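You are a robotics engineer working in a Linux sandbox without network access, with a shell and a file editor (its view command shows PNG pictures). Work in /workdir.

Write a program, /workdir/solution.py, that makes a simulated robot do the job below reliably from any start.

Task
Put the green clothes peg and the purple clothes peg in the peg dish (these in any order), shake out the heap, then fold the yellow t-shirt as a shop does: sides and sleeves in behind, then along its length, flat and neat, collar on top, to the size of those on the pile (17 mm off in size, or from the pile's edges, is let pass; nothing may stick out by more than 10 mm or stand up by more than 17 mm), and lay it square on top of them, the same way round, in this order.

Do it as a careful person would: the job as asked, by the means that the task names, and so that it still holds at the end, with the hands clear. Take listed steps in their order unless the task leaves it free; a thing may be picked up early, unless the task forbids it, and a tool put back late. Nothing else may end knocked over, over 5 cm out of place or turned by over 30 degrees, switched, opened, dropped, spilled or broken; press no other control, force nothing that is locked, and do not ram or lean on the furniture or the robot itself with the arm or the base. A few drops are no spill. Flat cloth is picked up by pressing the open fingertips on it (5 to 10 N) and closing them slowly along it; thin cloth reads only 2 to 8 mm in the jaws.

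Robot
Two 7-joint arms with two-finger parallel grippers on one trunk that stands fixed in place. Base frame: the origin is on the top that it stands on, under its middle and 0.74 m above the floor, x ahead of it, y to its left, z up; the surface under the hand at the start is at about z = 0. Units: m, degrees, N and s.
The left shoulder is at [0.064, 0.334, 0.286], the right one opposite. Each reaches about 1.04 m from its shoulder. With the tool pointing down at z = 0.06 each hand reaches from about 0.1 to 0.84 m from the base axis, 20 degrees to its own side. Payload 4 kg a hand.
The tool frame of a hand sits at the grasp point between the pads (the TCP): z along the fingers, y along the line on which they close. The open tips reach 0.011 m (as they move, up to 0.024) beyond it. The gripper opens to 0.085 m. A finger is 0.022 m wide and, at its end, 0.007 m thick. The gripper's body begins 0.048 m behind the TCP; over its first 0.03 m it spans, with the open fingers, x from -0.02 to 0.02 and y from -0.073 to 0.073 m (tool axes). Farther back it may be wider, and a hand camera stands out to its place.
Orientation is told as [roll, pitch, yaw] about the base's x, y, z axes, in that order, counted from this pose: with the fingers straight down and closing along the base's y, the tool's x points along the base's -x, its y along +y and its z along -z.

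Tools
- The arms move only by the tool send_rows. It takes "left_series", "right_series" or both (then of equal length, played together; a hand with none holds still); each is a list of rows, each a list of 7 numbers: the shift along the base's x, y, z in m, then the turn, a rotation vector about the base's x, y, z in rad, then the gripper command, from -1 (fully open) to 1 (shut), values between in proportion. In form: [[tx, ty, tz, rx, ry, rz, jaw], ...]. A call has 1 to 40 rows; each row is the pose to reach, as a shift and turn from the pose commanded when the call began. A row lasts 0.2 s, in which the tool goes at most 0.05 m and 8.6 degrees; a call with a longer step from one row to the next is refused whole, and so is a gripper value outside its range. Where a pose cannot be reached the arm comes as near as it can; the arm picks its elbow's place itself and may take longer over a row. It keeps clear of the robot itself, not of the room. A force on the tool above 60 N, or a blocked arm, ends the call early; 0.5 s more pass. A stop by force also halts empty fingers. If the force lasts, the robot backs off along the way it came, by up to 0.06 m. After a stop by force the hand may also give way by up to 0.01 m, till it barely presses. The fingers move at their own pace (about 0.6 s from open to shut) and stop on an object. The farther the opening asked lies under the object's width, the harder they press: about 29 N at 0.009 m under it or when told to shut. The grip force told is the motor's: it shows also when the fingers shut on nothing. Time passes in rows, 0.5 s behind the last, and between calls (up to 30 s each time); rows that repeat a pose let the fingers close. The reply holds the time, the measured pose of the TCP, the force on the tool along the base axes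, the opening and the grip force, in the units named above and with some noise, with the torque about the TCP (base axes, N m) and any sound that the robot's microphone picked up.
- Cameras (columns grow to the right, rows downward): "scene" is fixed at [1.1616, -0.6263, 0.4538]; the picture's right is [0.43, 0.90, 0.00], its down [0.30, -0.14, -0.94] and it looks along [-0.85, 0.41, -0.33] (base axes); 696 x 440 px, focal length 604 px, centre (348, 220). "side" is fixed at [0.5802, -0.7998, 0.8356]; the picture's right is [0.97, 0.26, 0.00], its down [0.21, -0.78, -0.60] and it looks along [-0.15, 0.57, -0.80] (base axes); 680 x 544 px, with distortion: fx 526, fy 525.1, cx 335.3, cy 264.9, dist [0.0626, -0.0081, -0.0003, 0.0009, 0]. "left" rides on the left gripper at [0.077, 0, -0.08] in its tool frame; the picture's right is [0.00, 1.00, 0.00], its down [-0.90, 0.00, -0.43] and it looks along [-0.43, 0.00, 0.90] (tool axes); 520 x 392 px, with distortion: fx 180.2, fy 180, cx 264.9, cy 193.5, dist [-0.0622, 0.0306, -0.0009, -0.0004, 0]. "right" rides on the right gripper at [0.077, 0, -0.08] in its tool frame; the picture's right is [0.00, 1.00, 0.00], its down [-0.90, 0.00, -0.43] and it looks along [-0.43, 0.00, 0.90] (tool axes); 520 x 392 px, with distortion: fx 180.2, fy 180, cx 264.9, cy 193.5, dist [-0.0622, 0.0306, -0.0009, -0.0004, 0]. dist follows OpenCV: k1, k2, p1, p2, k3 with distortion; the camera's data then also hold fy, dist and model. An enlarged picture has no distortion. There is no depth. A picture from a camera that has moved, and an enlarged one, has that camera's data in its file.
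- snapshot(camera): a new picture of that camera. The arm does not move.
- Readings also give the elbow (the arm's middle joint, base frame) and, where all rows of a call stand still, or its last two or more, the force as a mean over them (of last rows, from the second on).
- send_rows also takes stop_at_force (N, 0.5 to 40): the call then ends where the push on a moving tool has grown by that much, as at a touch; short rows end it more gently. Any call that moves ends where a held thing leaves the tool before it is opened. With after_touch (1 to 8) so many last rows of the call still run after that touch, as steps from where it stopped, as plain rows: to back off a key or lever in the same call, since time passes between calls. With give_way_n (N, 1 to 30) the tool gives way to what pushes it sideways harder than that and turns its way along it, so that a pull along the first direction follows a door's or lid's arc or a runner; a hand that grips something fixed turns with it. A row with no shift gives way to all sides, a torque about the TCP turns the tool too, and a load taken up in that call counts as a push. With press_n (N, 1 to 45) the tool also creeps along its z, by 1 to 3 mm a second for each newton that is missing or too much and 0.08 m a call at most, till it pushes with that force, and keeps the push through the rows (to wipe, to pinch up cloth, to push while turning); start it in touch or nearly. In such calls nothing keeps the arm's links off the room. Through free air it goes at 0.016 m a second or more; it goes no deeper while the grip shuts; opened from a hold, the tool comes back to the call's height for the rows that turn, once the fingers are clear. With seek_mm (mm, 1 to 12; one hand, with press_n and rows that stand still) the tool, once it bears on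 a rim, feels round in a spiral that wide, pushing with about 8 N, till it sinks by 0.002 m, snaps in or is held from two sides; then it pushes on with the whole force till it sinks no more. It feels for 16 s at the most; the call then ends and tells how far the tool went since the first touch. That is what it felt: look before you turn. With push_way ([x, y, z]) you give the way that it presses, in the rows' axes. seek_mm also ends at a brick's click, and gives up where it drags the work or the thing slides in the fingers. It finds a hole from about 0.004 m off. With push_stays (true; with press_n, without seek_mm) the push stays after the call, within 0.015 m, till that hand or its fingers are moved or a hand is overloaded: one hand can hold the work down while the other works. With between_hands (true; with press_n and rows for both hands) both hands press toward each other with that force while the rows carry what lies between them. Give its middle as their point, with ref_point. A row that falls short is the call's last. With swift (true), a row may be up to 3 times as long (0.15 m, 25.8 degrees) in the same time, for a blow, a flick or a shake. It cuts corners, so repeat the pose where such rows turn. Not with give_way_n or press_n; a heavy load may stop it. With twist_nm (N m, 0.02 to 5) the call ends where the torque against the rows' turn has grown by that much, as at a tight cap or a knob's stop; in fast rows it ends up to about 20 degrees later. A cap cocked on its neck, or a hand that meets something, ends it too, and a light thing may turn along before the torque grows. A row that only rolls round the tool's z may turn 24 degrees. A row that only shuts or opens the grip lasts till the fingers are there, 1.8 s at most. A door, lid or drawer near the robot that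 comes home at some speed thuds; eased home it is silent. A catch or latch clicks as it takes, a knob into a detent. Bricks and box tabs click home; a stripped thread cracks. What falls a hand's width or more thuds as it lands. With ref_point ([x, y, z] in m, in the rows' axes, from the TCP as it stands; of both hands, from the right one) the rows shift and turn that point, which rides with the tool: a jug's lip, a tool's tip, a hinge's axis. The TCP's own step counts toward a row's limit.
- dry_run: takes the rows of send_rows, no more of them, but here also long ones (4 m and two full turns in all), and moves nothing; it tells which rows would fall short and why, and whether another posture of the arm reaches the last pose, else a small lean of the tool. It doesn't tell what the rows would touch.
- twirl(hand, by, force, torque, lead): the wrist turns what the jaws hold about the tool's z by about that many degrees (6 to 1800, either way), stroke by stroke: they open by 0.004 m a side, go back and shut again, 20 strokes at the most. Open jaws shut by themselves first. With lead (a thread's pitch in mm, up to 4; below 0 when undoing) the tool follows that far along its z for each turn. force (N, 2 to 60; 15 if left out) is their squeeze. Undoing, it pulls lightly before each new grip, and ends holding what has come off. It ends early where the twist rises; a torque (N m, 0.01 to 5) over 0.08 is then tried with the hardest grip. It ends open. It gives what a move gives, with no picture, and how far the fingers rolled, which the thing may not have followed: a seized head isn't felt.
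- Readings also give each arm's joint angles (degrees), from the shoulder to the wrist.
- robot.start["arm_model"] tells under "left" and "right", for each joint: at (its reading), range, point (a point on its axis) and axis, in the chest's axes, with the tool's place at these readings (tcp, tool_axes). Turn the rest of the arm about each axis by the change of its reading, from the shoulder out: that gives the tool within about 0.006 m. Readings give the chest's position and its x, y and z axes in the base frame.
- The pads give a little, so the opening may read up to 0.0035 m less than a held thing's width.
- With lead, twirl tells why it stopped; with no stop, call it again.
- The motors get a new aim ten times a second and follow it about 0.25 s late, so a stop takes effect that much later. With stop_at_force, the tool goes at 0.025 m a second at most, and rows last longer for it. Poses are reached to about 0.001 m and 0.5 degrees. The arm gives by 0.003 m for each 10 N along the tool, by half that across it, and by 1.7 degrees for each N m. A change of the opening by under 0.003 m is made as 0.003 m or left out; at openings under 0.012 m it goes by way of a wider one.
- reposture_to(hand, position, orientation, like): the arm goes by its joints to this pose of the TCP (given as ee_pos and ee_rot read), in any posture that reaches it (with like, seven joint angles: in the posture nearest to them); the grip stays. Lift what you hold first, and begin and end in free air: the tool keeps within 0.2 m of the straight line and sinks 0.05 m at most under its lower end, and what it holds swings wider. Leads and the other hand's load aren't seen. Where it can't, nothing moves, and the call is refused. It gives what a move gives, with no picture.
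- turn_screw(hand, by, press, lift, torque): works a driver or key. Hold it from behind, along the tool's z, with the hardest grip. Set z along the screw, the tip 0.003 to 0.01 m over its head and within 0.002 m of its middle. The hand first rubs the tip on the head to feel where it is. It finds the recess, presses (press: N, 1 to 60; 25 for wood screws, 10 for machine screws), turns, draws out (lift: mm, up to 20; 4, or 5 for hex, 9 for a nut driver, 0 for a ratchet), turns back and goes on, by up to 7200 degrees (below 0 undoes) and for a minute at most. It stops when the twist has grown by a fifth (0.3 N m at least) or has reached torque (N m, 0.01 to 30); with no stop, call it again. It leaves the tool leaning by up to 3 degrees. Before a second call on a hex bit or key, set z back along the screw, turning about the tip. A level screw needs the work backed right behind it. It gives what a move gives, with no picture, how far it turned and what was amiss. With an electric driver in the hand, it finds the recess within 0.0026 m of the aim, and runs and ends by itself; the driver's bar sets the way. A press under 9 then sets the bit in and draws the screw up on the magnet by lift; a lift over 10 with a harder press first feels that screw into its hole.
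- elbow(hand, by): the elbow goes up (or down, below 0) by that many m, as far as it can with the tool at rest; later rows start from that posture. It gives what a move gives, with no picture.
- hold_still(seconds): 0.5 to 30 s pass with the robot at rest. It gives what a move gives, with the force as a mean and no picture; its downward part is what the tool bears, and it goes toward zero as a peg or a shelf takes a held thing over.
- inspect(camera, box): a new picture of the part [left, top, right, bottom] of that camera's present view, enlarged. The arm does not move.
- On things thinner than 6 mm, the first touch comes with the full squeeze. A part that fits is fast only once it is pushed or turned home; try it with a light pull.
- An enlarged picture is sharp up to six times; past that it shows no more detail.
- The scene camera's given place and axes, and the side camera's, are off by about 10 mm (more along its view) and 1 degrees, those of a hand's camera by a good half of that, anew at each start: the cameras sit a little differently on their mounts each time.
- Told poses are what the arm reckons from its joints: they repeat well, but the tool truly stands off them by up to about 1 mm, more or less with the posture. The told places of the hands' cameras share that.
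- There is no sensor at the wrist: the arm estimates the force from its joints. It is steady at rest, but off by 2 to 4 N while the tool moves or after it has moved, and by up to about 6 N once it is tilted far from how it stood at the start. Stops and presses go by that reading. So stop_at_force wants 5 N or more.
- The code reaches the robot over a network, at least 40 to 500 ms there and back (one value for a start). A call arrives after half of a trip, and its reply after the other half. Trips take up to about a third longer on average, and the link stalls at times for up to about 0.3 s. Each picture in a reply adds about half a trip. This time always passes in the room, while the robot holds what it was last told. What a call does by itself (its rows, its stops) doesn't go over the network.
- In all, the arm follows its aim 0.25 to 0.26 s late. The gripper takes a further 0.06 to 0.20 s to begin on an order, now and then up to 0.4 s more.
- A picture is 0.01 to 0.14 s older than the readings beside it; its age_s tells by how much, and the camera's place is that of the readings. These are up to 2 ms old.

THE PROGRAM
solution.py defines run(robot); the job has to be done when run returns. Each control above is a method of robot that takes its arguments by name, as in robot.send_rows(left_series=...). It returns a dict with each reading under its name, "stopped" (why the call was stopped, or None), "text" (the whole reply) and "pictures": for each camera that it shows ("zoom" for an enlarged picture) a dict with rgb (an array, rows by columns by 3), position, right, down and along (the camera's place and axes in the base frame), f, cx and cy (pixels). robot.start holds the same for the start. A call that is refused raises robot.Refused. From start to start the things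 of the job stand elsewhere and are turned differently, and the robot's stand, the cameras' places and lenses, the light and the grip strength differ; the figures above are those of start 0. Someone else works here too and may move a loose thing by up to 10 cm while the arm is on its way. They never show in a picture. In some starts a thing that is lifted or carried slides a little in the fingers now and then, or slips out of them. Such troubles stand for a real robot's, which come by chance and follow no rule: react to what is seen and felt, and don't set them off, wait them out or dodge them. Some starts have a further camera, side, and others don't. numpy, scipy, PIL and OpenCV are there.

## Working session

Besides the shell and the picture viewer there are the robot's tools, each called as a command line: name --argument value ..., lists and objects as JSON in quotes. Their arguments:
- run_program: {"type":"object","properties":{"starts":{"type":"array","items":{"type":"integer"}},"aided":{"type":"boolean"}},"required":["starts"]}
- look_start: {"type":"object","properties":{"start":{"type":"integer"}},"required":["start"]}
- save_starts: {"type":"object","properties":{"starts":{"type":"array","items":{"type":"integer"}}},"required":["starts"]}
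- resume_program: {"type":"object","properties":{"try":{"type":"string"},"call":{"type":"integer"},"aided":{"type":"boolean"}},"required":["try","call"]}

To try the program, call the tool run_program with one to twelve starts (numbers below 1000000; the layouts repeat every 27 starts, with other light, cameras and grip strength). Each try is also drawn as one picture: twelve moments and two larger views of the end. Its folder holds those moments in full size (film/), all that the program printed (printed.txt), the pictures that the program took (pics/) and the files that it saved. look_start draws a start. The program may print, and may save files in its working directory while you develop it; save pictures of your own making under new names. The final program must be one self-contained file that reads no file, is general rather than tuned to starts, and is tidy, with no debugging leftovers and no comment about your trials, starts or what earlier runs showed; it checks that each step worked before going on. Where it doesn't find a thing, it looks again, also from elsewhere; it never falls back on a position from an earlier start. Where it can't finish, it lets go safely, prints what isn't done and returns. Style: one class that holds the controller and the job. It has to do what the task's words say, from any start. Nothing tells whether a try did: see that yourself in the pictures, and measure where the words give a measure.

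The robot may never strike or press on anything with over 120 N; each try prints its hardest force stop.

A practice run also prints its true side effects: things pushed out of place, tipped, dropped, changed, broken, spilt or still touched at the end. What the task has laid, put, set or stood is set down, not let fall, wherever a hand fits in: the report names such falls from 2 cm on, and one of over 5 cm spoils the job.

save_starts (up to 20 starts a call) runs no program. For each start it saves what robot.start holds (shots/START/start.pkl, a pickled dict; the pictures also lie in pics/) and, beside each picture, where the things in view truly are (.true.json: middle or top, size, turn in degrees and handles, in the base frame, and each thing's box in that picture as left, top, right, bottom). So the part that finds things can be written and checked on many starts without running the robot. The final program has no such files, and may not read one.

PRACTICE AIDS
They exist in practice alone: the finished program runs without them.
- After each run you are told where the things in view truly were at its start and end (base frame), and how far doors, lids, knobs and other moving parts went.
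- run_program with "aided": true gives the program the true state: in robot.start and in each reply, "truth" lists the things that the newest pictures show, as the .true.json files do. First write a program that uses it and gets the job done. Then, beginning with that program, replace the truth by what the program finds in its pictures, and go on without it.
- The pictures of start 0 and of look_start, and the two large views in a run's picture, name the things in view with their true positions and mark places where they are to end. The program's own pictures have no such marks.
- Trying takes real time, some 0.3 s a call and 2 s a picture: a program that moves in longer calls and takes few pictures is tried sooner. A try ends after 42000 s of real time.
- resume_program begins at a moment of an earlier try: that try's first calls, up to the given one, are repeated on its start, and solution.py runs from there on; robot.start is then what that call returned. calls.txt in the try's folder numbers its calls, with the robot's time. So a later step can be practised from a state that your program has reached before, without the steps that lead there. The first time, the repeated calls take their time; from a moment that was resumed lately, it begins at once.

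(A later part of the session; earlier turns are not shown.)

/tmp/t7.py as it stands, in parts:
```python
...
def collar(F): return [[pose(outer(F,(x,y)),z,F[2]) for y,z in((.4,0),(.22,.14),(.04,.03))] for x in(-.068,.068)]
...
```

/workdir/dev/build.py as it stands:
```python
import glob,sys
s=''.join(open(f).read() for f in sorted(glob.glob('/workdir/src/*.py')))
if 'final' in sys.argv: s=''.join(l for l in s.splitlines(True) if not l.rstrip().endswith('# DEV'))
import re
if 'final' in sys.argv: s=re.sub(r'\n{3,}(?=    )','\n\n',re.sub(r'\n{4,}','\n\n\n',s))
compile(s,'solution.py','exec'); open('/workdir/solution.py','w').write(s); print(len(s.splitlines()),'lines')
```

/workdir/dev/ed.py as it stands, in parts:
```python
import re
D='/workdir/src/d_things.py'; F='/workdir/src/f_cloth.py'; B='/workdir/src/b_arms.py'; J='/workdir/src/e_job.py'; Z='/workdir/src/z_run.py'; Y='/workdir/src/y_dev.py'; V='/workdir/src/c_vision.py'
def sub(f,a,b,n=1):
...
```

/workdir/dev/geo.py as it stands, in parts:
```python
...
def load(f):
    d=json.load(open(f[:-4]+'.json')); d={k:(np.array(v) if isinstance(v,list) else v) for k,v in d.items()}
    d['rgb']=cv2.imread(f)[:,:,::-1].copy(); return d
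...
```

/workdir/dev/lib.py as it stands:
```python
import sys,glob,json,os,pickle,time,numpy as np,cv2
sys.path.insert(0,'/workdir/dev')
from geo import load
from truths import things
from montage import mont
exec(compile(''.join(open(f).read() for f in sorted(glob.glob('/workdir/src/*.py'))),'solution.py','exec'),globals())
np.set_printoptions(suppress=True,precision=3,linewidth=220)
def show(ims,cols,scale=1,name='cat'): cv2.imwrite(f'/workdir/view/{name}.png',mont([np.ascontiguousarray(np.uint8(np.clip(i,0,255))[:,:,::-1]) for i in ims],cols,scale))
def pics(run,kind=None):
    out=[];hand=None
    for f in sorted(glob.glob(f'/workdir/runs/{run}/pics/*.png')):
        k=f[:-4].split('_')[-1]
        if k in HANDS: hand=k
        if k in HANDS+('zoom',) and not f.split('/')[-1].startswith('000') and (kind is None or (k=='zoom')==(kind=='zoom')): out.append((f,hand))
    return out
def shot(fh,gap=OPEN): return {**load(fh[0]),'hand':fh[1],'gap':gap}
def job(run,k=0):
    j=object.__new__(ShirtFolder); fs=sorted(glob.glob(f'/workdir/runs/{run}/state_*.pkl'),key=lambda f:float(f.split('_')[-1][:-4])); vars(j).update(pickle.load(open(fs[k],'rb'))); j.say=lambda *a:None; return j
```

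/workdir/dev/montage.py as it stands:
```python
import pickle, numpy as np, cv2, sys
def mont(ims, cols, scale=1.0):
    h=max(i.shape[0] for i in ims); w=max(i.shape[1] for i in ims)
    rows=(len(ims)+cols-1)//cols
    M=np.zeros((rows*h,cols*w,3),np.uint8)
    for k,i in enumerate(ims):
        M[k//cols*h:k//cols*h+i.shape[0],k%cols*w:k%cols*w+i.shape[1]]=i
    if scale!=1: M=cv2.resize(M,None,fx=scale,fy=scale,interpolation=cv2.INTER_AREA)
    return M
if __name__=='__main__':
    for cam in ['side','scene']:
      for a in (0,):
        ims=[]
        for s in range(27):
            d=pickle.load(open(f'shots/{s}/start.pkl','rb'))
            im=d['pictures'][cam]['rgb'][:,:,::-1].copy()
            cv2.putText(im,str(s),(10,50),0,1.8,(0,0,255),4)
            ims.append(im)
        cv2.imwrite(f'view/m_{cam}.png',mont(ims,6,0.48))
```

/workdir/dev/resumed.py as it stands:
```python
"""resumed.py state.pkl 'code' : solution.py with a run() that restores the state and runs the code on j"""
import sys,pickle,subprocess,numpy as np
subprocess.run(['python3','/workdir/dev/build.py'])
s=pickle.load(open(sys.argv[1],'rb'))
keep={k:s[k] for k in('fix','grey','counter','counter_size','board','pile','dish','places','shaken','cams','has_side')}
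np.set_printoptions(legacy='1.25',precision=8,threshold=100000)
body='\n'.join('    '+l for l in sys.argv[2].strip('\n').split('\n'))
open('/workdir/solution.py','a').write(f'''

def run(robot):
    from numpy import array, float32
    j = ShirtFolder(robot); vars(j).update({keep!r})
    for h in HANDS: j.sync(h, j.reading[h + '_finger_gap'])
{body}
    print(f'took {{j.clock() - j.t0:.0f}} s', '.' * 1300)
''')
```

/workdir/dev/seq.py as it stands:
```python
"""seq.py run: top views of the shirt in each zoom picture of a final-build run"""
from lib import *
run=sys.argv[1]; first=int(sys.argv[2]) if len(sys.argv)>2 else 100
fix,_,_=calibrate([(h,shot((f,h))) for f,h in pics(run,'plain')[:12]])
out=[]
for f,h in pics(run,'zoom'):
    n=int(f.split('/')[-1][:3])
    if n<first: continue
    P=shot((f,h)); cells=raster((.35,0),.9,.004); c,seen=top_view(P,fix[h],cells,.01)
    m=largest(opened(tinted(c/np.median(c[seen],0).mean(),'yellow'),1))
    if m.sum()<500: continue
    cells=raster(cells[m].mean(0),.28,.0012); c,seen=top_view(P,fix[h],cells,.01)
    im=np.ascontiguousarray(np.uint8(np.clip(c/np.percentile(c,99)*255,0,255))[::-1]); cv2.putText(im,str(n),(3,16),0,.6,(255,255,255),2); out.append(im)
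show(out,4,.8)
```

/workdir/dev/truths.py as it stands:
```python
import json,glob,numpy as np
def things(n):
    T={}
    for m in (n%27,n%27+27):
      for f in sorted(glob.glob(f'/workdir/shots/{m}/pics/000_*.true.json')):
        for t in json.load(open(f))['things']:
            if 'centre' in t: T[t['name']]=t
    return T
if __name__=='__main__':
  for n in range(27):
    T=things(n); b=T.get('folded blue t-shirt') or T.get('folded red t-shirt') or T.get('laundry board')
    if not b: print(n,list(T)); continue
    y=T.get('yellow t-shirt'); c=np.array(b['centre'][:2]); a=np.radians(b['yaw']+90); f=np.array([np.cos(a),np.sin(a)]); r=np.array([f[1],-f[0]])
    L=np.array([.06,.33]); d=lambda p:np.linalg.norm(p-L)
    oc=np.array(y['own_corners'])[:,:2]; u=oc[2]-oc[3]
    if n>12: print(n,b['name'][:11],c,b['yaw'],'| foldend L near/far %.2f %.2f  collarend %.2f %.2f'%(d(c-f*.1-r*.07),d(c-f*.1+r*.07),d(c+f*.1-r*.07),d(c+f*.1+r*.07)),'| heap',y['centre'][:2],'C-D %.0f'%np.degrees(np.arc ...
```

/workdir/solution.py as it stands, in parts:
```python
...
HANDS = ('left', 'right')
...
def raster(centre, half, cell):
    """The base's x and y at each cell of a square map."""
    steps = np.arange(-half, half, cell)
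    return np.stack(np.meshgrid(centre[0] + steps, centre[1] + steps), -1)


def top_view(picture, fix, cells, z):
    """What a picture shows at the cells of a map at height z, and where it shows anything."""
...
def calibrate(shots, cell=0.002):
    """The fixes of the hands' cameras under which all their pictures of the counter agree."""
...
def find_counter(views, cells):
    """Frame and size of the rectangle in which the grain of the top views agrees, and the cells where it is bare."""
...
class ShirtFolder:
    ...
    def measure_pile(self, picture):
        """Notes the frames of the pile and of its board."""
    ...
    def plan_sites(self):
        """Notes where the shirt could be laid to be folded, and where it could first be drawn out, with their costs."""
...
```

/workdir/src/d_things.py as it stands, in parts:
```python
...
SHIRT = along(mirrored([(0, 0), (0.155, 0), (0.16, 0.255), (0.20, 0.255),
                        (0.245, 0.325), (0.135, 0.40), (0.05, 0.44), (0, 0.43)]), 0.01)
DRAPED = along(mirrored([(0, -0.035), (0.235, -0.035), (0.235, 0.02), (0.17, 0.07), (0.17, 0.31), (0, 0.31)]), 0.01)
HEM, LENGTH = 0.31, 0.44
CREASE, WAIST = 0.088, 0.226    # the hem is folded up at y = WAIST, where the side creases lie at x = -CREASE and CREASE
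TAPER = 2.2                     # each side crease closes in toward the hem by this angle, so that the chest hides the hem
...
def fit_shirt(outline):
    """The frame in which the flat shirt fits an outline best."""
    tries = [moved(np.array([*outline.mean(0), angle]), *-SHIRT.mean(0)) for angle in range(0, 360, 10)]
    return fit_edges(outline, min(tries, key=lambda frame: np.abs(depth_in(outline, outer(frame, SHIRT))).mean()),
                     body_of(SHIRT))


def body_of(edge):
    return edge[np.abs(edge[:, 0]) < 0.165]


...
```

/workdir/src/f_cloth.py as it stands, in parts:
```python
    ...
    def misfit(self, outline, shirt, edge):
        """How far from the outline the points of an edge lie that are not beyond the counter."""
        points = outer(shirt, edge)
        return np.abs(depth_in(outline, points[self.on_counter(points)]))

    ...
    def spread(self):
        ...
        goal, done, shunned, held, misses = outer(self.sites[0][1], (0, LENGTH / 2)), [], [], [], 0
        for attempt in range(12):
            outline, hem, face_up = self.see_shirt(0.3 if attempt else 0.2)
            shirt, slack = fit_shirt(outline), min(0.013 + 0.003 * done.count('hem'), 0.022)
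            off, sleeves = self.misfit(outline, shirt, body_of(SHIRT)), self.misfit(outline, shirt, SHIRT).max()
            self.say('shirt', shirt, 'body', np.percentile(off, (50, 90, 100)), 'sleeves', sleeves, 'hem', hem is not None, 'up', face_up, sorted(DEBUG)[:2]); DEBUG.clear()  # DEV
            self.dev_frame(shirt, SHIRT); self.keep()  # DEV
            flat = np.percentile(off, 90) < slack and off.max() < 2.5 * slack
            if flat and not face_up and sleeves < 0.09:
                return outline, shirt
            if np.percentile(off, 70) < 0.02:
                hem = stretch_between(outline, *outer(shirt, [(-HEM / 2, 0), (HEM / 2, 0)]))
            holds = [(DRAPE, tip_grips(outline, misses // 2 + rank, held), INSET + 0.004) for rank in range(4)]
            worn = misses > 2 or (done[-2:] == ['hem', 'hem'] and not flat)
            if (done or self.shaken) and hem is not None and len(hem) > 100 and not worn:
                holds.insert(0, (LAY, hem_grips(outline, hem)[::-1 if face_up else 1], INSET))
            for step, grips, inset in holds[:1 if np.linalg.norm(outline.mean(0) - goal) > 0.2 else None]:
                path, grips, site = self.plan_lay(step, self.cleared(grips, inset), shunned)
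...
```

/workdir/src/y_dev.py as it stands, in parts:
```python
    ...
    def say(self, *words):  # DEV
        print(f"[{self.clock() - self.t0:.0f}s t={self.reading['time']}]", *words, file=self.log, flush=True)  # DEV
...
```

```bash
cd /workdir/dev; python3 - <<'E'
import cv2
from montage import mont
r='/workdir/runs/015_start196/'
fs=['v_0242.7_side','v_0258.4_a','v_0289.6_side','v_0304.3_a','v_0332.9_side','v_0332.9_scene','v_0348.0_a','v_0348.0_scene','v_0376.2_side','v_0376.2_scene','v_0420.8_side','v_0420.8_scene']
ims=[]
for f in fs:
    i=cv2.resize(cv2.imread(r+f+'.jpg'),(440,380)); cv2.putText(i,f,(3,16),0,.55,(255,255,255),2); ims.append(i)
cv2.imwrite('/workdir/view/b.png',mont(ims,4,1))
E
```

```text
(no output)
```

View /workdir/view/b.png

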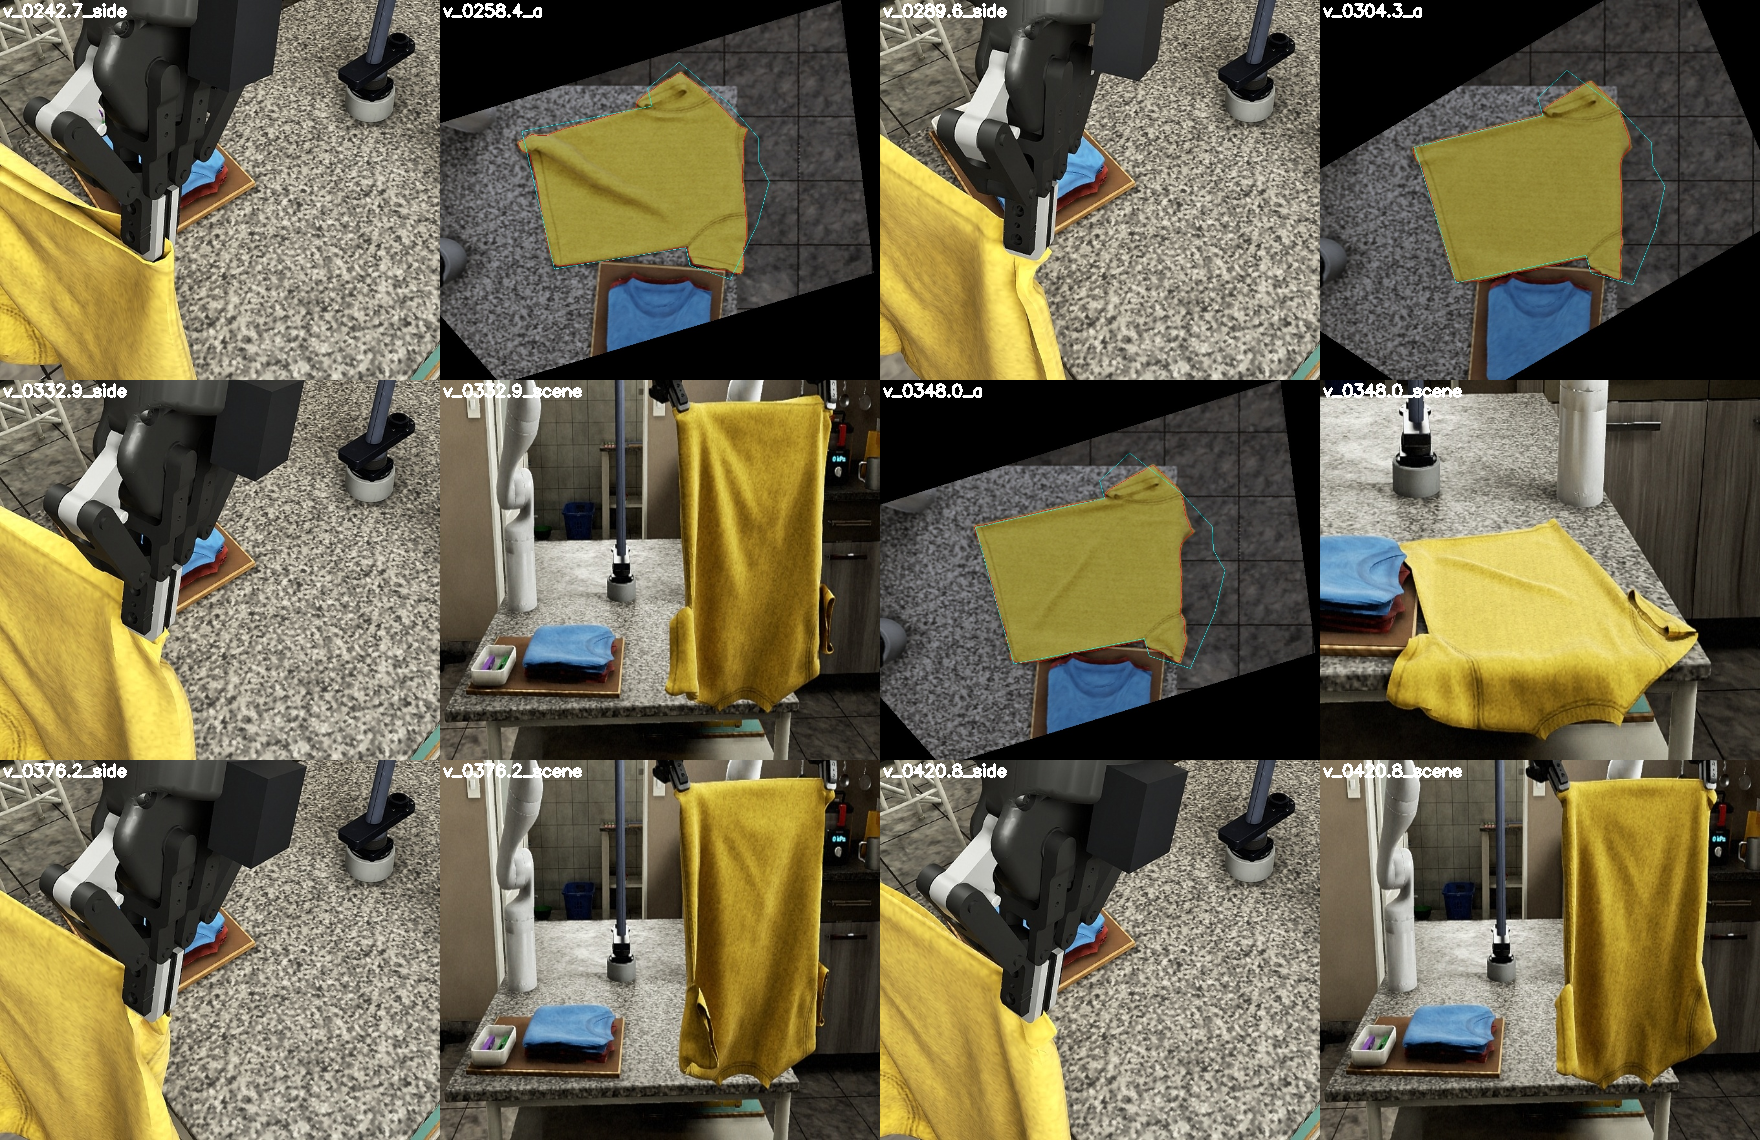

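```bash
cd /workdir; cat dev/ed.py; python3 - <<'E'
import re
p='src/d_things.py'; s=open(p).read()
a="HEM, LENGTH = 0.31, 0.44\n"
assert s.count(a)==1
s=s.replace(a,"COLLAR = SHIRT[SHIRT[:, 1] > 0.425]\n"+a); open(p,'w').write(s)
p='src/f_cloth.py'; s=open(p).read()
a="""            if flat and not face_up and sleeves < 0.09:
"""
b="""            tucked = done.count('hem') < 3 and (self.misfit(outline, shirt, COLLAR) > 0.021).any()
            self.say('collar', self.misfit(outline, shirt, COLLAR).max(initial=0), tucked)  # DEV
            if flat and not (face_up or tucked) and sleeves < 0.09:
"""
assert s.count(a)==1
s=s.replace(a,b); open(p,'w').write(s)
E
cd dev; cat > collar4.py <<'E'
from lib import *
rows=[(r['run']+' '+r['n'],r['o'],r['counter'],r['size']) for r in pickle.load(open('collar.pkl','rb'))]
for run in sorted(glob.glob('/workdir/runs/0[12]*')):
    if int(run.split('/')[-1][:3])<13: continue
    for f in glob.glob(run+'/state_*.pkl'):
        s=pickle.load(open(f,'rb')); o=s.get('outline')
        if o is not None and cv2.contourArea(np.float32(o))>.118: rows.append((f[14:],o,s['counter'],s['counter_size']))
out=[]
for n,o,c,sz in rows:
    j=object.__new__(ShirtFolder); j.counter,j.counter_size=c,sz; fr=fit_shirt(o); off=j.misfit(o,fr,body_of(SHIRT))
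    if np.percentile(off,90)<.016 and off.max()<.04: out.append((int(j.misfit(o,fr,COLLAR).max(initial=0)*1000),n))
out.sort(); print(len(out),[v for v,_ in out]); print(out[-6:])
E
python3 collar4.py; grep -n "" ../runs/028_start33392/calls.txt | sed -n 120,140p; python3 - <<'E'
import json
print(json.load(open('/workdir/runs/028_start33392/pics/159_zoom.json')))
E
```

```text
import re
D='/workdir/src/d_things.py'; F='/workdir/src/f_cloth.py'; B='/workdir/src/b_arms.py'; J='/workdir/src/e_job.py'; Z='/workdir/src/z_run.py'; Y='/workdir/src/y_dev.py'; V='/workdir/src/c_vision.py'
def sub(f,a,b,n=1):
    s=open(f).read(); assert a in s,(f,a); open(f,'w').write(s.replace(a,b) if n==0 else s.replace(a,b,n))
def cut(f,a,b,new):
    s=open(f).read(); i=s.index(a); j=s.index(b,i) if b else len(s); open(f,'w').write(s[:i]+new+s[j:])
def knobs(text):
    s=open(Z).read(); open(Z,'w').write(re.sub(r'KNOBS = .*','KNOBS = dict('+text+')  # DEV',s))
68 [3, 3, 5, 6, 6, 6, 6, 6, 7, 7, 7, 8, 8, 8, 8, 8, 8, 8, 8, 8, 9, 9, 9, 9, 9, 9, 9, 9, 9, 9, 10, 10, 10, 10, 10, 10, 10, 10, 10, 10, 10, 10, 11, 11, 11, 11, 12, 12, 12, 12, 13, 14, 14, 14, 14, 15, 15, 16, 16, 16, 16, 16, 16, 17, 17, 18, 29, 36]
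[(16, '017_start147/state_266.pkl'), (17, '013_start166/state_365.pkl'), (17, '017_start47/state_1189.pkl'), (18, '020_start51/state_372.pkl'), (29, '028_start33392 159'), (36, '015_start196/state_304.pkl')]
120:120 228.7 s send_rows
121:121 230.3 s send_rows
122:122 233.4 s send_rows
123:123 236.4 s send_rows
124:124 237.4 s send_rows
125:125 238.2 s send_rows
126:126 241.7 s send_rows
127:127 245.3 s send_rows
128:128 247.0 s send_rows
129:129 248.4 s send_rows
130:130 254.2 s send_rows
131:131 255.3 s hold_still
132:132 255.3 s snapshot
133:133 255.4 s inspect
134:134 262.1 s reposture_to
135:135 265.4 s reposture_to
136:136 269.2 s send_rows
137:137 270.3 s hold_still
138:138 270.4 s snapshot
139:139 270.5 s snapshot
140:140 271.5 s send_rows
{'position': [0.3486, -0.0795, 0.542], 'right': [0.4398, -0.8981, -0.002], 'down': [-0.8565, -0.4201, 0.3002], 'along': [-0.2704, -0.1303, -0.9539], 'f': 267.4, 'cx': 233.7, 'cy': 295.4, 'age_s': 0.031}
```

```bash
cd /workdir/dev; for r in 232280 519676; do python3 seq.py 028_start$r 100; cp ../view/cat.png ../view/seq$r.png; done; python3 - <<'E'
import cv2,numpy as np
a,b=[cv2.imread(f'/workdir/view/seq{r}.png') for r in (232280,519676)]
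h=max(len(a),len(b)); a,b=[np.pad(i,((0,h-len(i)),(0,0),(0,0))) for i in (a,b)]
cv2.imwrite('/workdir/view/b.png',cv2.resize(np.hstack([a,b]),None,fx=.6,fy=.6,interpolation=cv2.INTER_AREA))
E
```

```text
(no output)
```

View /workdir/view/b.png

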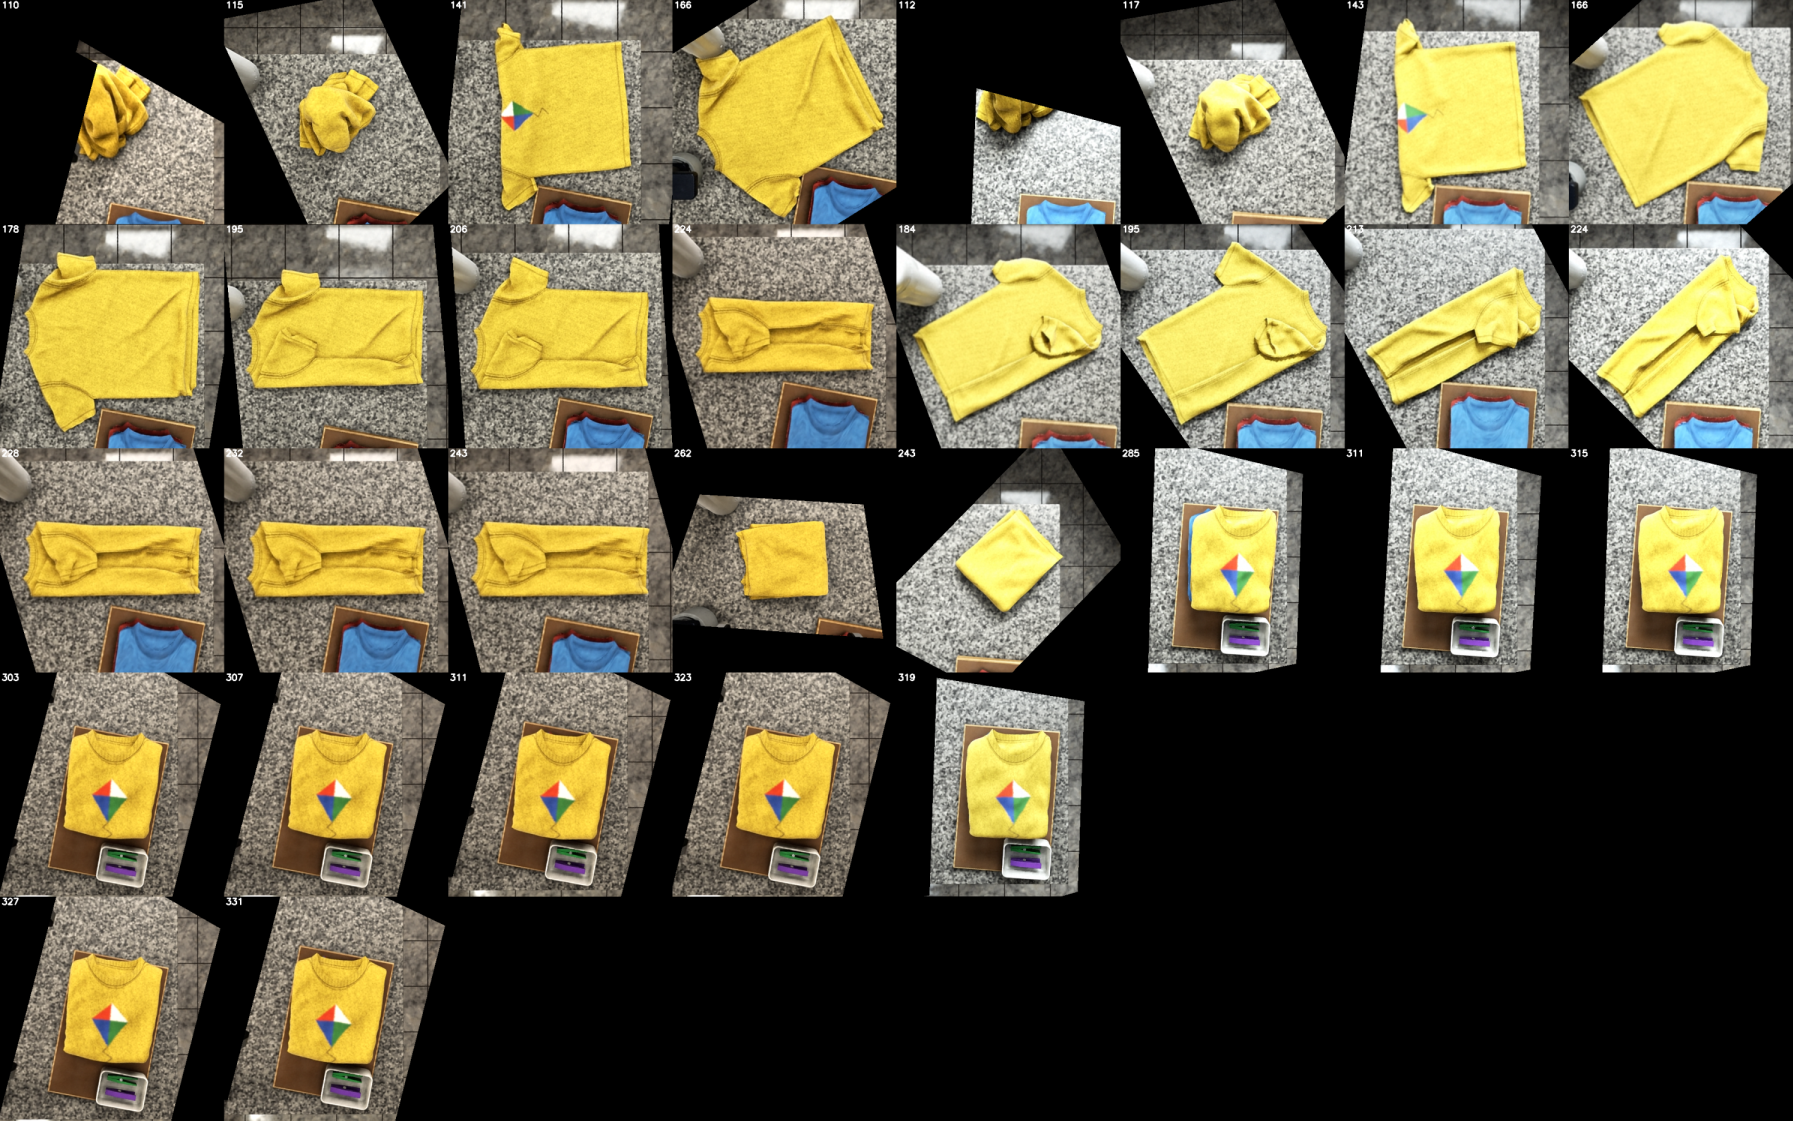

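```bash
cd /workdir/dev; cat > mkstate.py <<'E'
from lib import *
run=sys.argv[1]
plain=pics(run,'plain')[:12]; shots=[(h,shot((f,h))) for f,h in plain]
j=object.__new__(ShirtFolder); j.say=lambda *a:print(*a); j.fix,_,_=calibrate(shots); j.grey={}
cells=raster((0.35, 0), 0.85, 0.002); views=[top_view(p,j.fix[h],cells,0) for h,p in shots]
j.counter,j.counter_size,bare=find_counter(views,cells)
for hand in HANDS: j.grey[hand]=np.median(np.vstack([c[s&bare] for (c,s),sh in zip(views,shots) if sh[0]==hand]),0)
Z=pics(run,'zoom')
views+=[top_view(shot(z),j.fix[z[1]],cells,0) for z in Z[:2]]
j.counter,j.counter_size,_=find_counter(views,cells)
j.places={'blue':np.array(eval(sys.argv[2])),'yellow':np.array(eval(sys.argv[3]))}
j.measure_pile(shot(Z[2])); j.dish=None; j.shaken=True; j.cams={}; j.has_side=False
j.cams={k:{a:b for a,b in load(f'/workdir/runs/{run}/pics/000_{k}.png').items() if a!='rgb'} for k in ('scene','side')}
j.cams={k:{a:(np.array(b).tolist()) for a,b in v.items() if a in('position','right','down','along','f','cx','cy')} for k,v in j.cams.items()}
j.plan_sites(); del j.say
pickle.dump(vars(j),open('state.pkl','wb')); print(j.counter,j.counter_size)
E
python3 mkstate.py 028_start33392 '(0.275,-0.525)' '(0.42,-0.12)'; python3 - <<'E'
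import pickle,numpy as np
R=pickle.load(open('/workdir/dev/collar.pkl','rb'))
print([(r['fr'],r['o'].mean(0)) for r in R if '33392' in r['run']])
E
python3 resumed.py state.pkl 'j.tidy_shirt(); j.withdraw()'; tail -8 ../solution.py | cut -c1-400
```

```text
pile [ 0.273 -0.527 55.542] board [ 0.244 -0.566 54.142]
sites [(np.float64(2.67), [0.488, -0.229, 150.0]), (np.float64(3.09), [0.187, -0.021, -30.0]), (np.float64(3.39), [0.454, -0.263, 120.0]), (np.float64(3.46), [0.439, 0.039, -135.0]), (np.float64(4.09), [0.385, -0.299, 105.0]), (np.float64(4.11), [0.184, -0.251, 60.0]), (np.float64(4.4), [0.162, -0.009, -30.0]), (np.float64(4.42), [0.101, -0.027, -15.0]), (np.float64(4.62), [0.088, -0.027, -15.0]), (np.float64(5.07), [0.111, -0.252, 45.0]), (np.float64(5.14), [0.502, -0.252, 135.0])]
[  0.123  -0.203 134.703] [0.806 1.091]
[(array([  0.44553307,  -0.2552802 , 119.7269283 ]), array([ 0.32163356, -0.08740234]))]
1689 lines
def run(robot):
    from numpy import array, float32
    j = ShirtFolder(robot); vars(j).update({'fix': {'left': array([0.00114676, 0.00611132, 0.00020688, 0.01096725, 0.00235531,
       0.01303034]), 'right': array([-0.00712134, -0.00115362,  0.00684571,  0.00139147,  0.00131978,
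        0.00282093])}, 'grey': {'left': array([143.98047, 138.54297, 119.5625 ], dtype=float32), 'right': array([153.25488, 150.14062, 133.31201], dtype=float32)}, 'counter': array([ 1.22560974e-01, -2.02733398e-01,  1.34703136e+02]), 'counter_size': array([0.80559497, 1.09129163]), 'board': array([ 0.24369564, -0.56614052, 54.14222722]), 'pile': array([ 0.27306886, -0.52686949, 55.54222722]), 'di
    for h in HANDS: j.sync(h, j.reading[h + '_finger_gap'])
    j.tidy_shirt(); j.withdraw()
    print(f'took {j.clock() - j.t0:.0f} s', '.' * 1300)
```

```bash
cd /workdir/dev; python3 resumed.py state.pkl 'j.places["yellow"] = array([0.33, -0.08]); j.tidy_shirt(); j.withdraw()'
```

```text
1689 lines
```

resume_program --try "028_start33392" --call 133 --aided false

```text
start 33392: the program ran to its end; ended at 605 s after 170 calls; force stops 0; side effects: none; picture: runs/029_start33392/film.png
truly, at the start (base frame, m): green clothes peg middle [0.097, -0.642, 0.018], turned -66.0 degrees; peg dish top [0.212, -0.704, 0.016], turned 144.0 degrees; purple clothes peg middle [0.154, -0.649, 0.018], turned 129.0 degrees; yellow t-shirt middle [0.544, -0.288, 0.032], its own corners (two of the hem, then the upper outer ends) [[0.49, -0.346, 0.001], [0.537, -0.29, 0.001], [0.648, -0.327, 0.001], [0.452, -0.269, 0.001]], the middle of its top edge [0.622, -0.248, 0.005], 21% lying open; peg dish middle [0.212, -0.704, 0.027], turned -36.0 degrees; laundry board middle [0.243, -0.566, 0.006], turned -36.0 degrees; folded blue t-shirt middle [0.275, -0.525, 0.043], turned -35.0 degrees; folded red t-shirt middle [0.275, -0.513, 0.022], turned -37.0 degrees
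truly, at the end (base frame, m): green clothes peg middle [0.224, -0.69, 0.022], turned 19.0 degrees; peg dish top [0.213, -0.703, 0.016], turned 145.0 degrees; purple clothes peg middle [0.205, -0.714, 0.022], turned -81.0 degrees; yellow t-shirt middle [0.267, -0.543, 0.066], its own corners (two of the hem, then the upper outer ends) [[0.298, -0.462, 0.058], [0.361, -0.485, 0.06], [0.293, -0.536, 0.067], [0.322, -0.539, 0.063]], the middle of its top edge [0.325, -0.438, 0.055], 27% lying open; folded blue t-shirt middle [0.275, -0.525, 0.043], turned -35.0 degrees; folded red t-shirt middle [0.275, -0.513, 0.022], turned -37.0 degrees
The shirt lies on the pile, its edges within 7 mm of the others and flat to 7 mm.
took 2036 s ....................................................................................................................................................................................................................................................................................................................................................................................................................................................................................................................................................................................................................................................................................................................................................................................................................................................................................................................................................................................................................................................................................................................................................................................................................................................................................................................................................
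```

```bash
cd /workdir; python3 dev/build.py final; grep -vE "^\[[0-9]+s t=[0-9.]+\]    " runs/029_start33392/log.txt | grep -vE "elbow|edge" | cut -c1-230; cd dev; python3 - <<'E'
import cv2,glob
from montage import mont
fs=sorted(glob.glob('/workdir/runs/029_start33392/v_*_a.jpg'))
ims=[]
for f in fs:
    i=cv2.imread(f)[110:-110,110:-110]; i=cv2.resize(i,(440,440)); cv2.putText(i,f.split('/')[-1],(3,16),0,.55,(255,255,255),2); ims.append(i)
cv2.imwrite('/workdir/view/b.png',mont(ims,4,1))
E
```

```text
1599 lines
[8s t=260.0] pile [ 0.2733 -0.5271 55.5118] board [ 0.2439 -0.5663 54.1118]
[82s t=260.0] sites [(2.67, [0.488, -0.229, 150.0]), (3.09, [0.187, -0.021, -30.0]), (3.39, [0.454, -0.263, 120.0]), (3.46, [0.439, 0.039, -135.0]), (4.08, [0.385, -0.299, 105.0]), (4.11, [0.184, -0.251, 60.0]), (4.4, [0.162, -0.0
[138s t=299.0] BLUE []
[140s t=299.0] shirt [  0.4437  -0.2532 119.995 ] body [0.0014 0.005  0.03  ] sleeves 0.029979738953777396 hem True up False [(0.49, 0.318, 0.313, 102, 98, 0.084), (3.28, 0.296, 0.255, 122, 102, -0.005)]
[140s t=299.0] collar 0.029979738953777396 True
[143s t=299.0] lay 3.9317229734284633 [array([  0.3095,  -0.3027, 120.5998]), array([  0.5577,  -0.1583, 121.5628])] [  0.4415  -0.2427 120.    ]
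[272s t=328.7] span 0.298
[289s t=329.6] BLUE []
[404s t=345.0] BLUE []
[405s t=345.0] shirt [  0.453   -0.2612 120.7704] body [0.0022 0.0053 0.0062] sleeves 0.03247794391722375 hem True up False [(0.45, 0.32, 0.314, 96, 93, 0.115), (2.93, 0.304, 0.265, 120, 96, -0.007)]
[405s t=345.0] collar 0.005602052716488114 False
[407s t=345.0] effort 0.6087025042810619 [0.5952]
[407s t=345.0] side -1.0 -0.087
[408s t=345.0] fold 0.12732522337415844 [array([ 0.323 , -0.3179, 32.9704]), array([ 0.1397, -0.1103, 32.9704])]
[538s t=372.3] BLUE []
[539s t=372.3] follow [  0.4677  -0.2531 124.1212] [0.0014 0.0041 0.0066] [[-80, -86, -89, -90, -90, -92], [155, 157, 161, 159, 144, 132]]
[540s t=372.3] effort 13.593025296107868 [13.6462]
[570s t=372.3] slide 2.288164047584157 [  0.4677  -0.2531 124.1212] [  0.4439  -0.2651 139.1212]
[685s t=420.9] BLUE []
[686s t=420.9] follow [  0.4474  -0.2628 139.4609] [0.0021 0.0056 0.0079] [[-83, -89, -91, -90, -90, -92], [156, 159, 161, 164, 245, 221]]
[686s t=420.9] effort -0.02386829425977932 [0.0323]
[686s t=420.9] side 1.0 0.08403107733759319
[687s t=420.9] fold 0.06864817747294487 [array([  0.5246,  -0.1489, 227.2609]), array([  0.36  ,   0.1201, 227.2609])]
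[811s t=444.7] BLUE []
[812s t=444.7] follow [  0.4363  -0.278  135.9943] [0.002  0.004  0.0114] [[-83, -85, -85, -87, -89, -93], [79, 85, 89, 90, 90, 92]]
[813s t=444.7] effort 0.5158184640321571 [0.]
[813s t=444.7] strip 0.0005186236471950961 0.43969113691306577 0.22569113691306578
[813s t=444.7] fold 1.0833667034091696 [array([  0.3726,  -0.3124, 135.9943]), array([  0.4727,  -0.2172, 135.9943])]
[969s t=475.8] BLUE []
[970s t=475.8] follow [  0.4297  -0.2695 136.1616] [0.0012 0.0043 0.0188] [[-92, -92, -92, -90, -90, -91], [94, 91, 89, 92, 92, 91]]
[970s t=475.8] folded [-0.0939  0.2263] [0.0945 0.4418]
[980s t=482.9] pile [ 0.2731 -0.5276 55.6898] board [ 0.2439 -0.567  54.2898]
[983s t=482.9] effort 103.66627426356649 [0.0759]
[1016s t=482.9] slide 1.4540285226273741 [  0.4297  -0.2695 136.1616] [  0.472    0.1096 211.1616]
[1146s t=533.5] BLUE []
[1147s t=533.5] follow [  0.472    0.1049 209.9912] [0.002  0.0053 0.0176] [[-91, -90, -90, -87, -87, -88], [92, 89, 87, 89, 89, 88]]
[1148s t=533.5] effort 0.9240248361140184 [0.116]
[1149s t=533.5] packet [  0.472    0.1049 209.9912] [0.1836 0.2156]
[1459s t=559.2] BLUE []
[2012s t=595.4] BLUE []
[2013s t=595.4] placed [-1  6  6 -2] [ 1.8 -5.3] -2.8 [[-88, -88, -87, -89, -91, -92], [85, 87, 91, 94, 97, 99]]
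[2013s t=595.4] juts [-0.0059  0.0028] [0.1915 0.2388]
[2029s t=601.7] thick 0.024 0.030999999999999993 []
```

View /workdir/view/b.png

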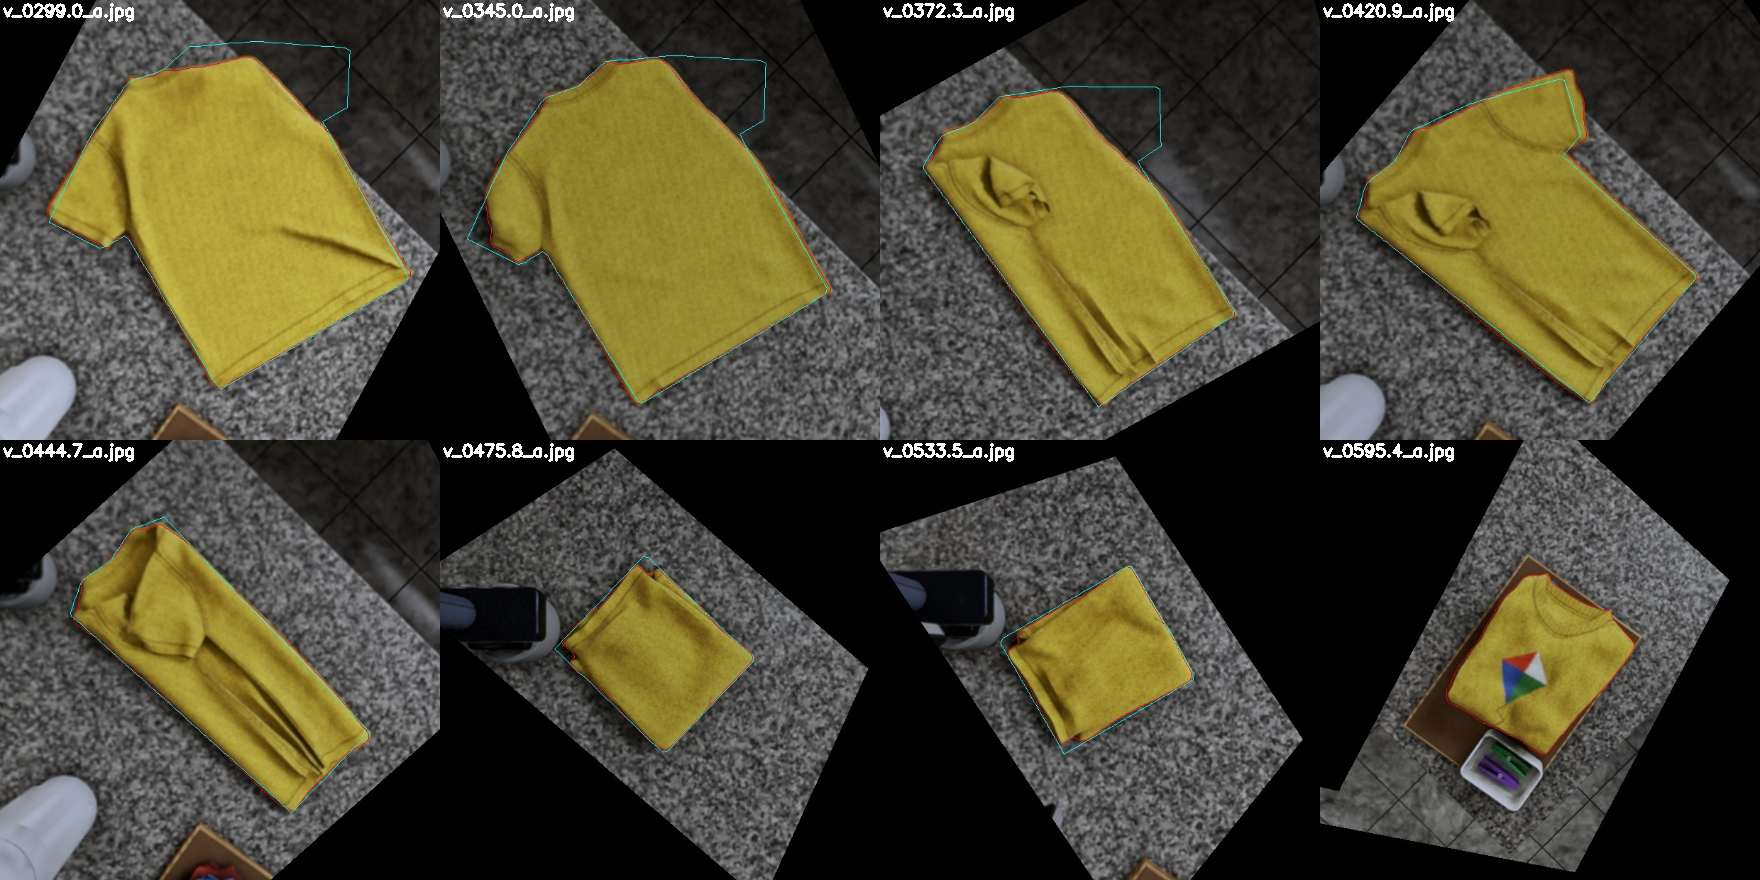

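```bash
cd /workdir; cp solution.py dev/final_030.py; cp -r src src_030; diff dev/final_027.py solution.py; python3 - <<'E'
import glob,random
used={int(r.split('start')[-1]) for r in glob.glob('runs/*_start*')}
recent={int(r.split('start')[-1])%27 for r in glob.glob('runs/02[78]_start*')}
rest=[l for l in range(27) if l not in recent]; print(rest)
random.seed(30); random.shuffle(rest); more=list(recent); random.shuffle(more)
out=[]
for l in rest+more:
    while True:
        n=l+27*random.randrange(40,37000)
        if n not in used: break
    out.append(n)
for i in range(0,27,6): print(out[i:i+6],[n%27 for n in out[i:i+6]])
E
```

```text
488a489
> COLLAR = SHIRT[SHIRT[:, 1] > 0.425]
1375c1376,1377
<             if flat and not face_up and sleeves < 0.09:
---
>             tucked = done.count('hem') < 3 and (self.misfit(outline, shirt, COLLAR) > 0.021).any()
>             if flat and not (face_up or tucked) and sleeves < 0.09:
[0, 1, 2, 3, 5, 6, 8, 10, 12, 15, 18, 19, 22, 23, 25]
[948107, 120754, 711350, 42661, 440997, 996973] [2, 10, 8, 1, 6, 25]
[496170, 759884, 170022, 493768, 996003, 198816] [18, 23, 3, 19, 0, 15]
[875993, 548203, 229944, 547179, 552679, 447048] [5, 22, 12, 24, 16, 9]
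[898203, 143249, 245875, 431450, 557773, 210815] [21, 14, 13, 17, 7, 26]
[51932, 726077, 896053] [11, 20, 4]
```

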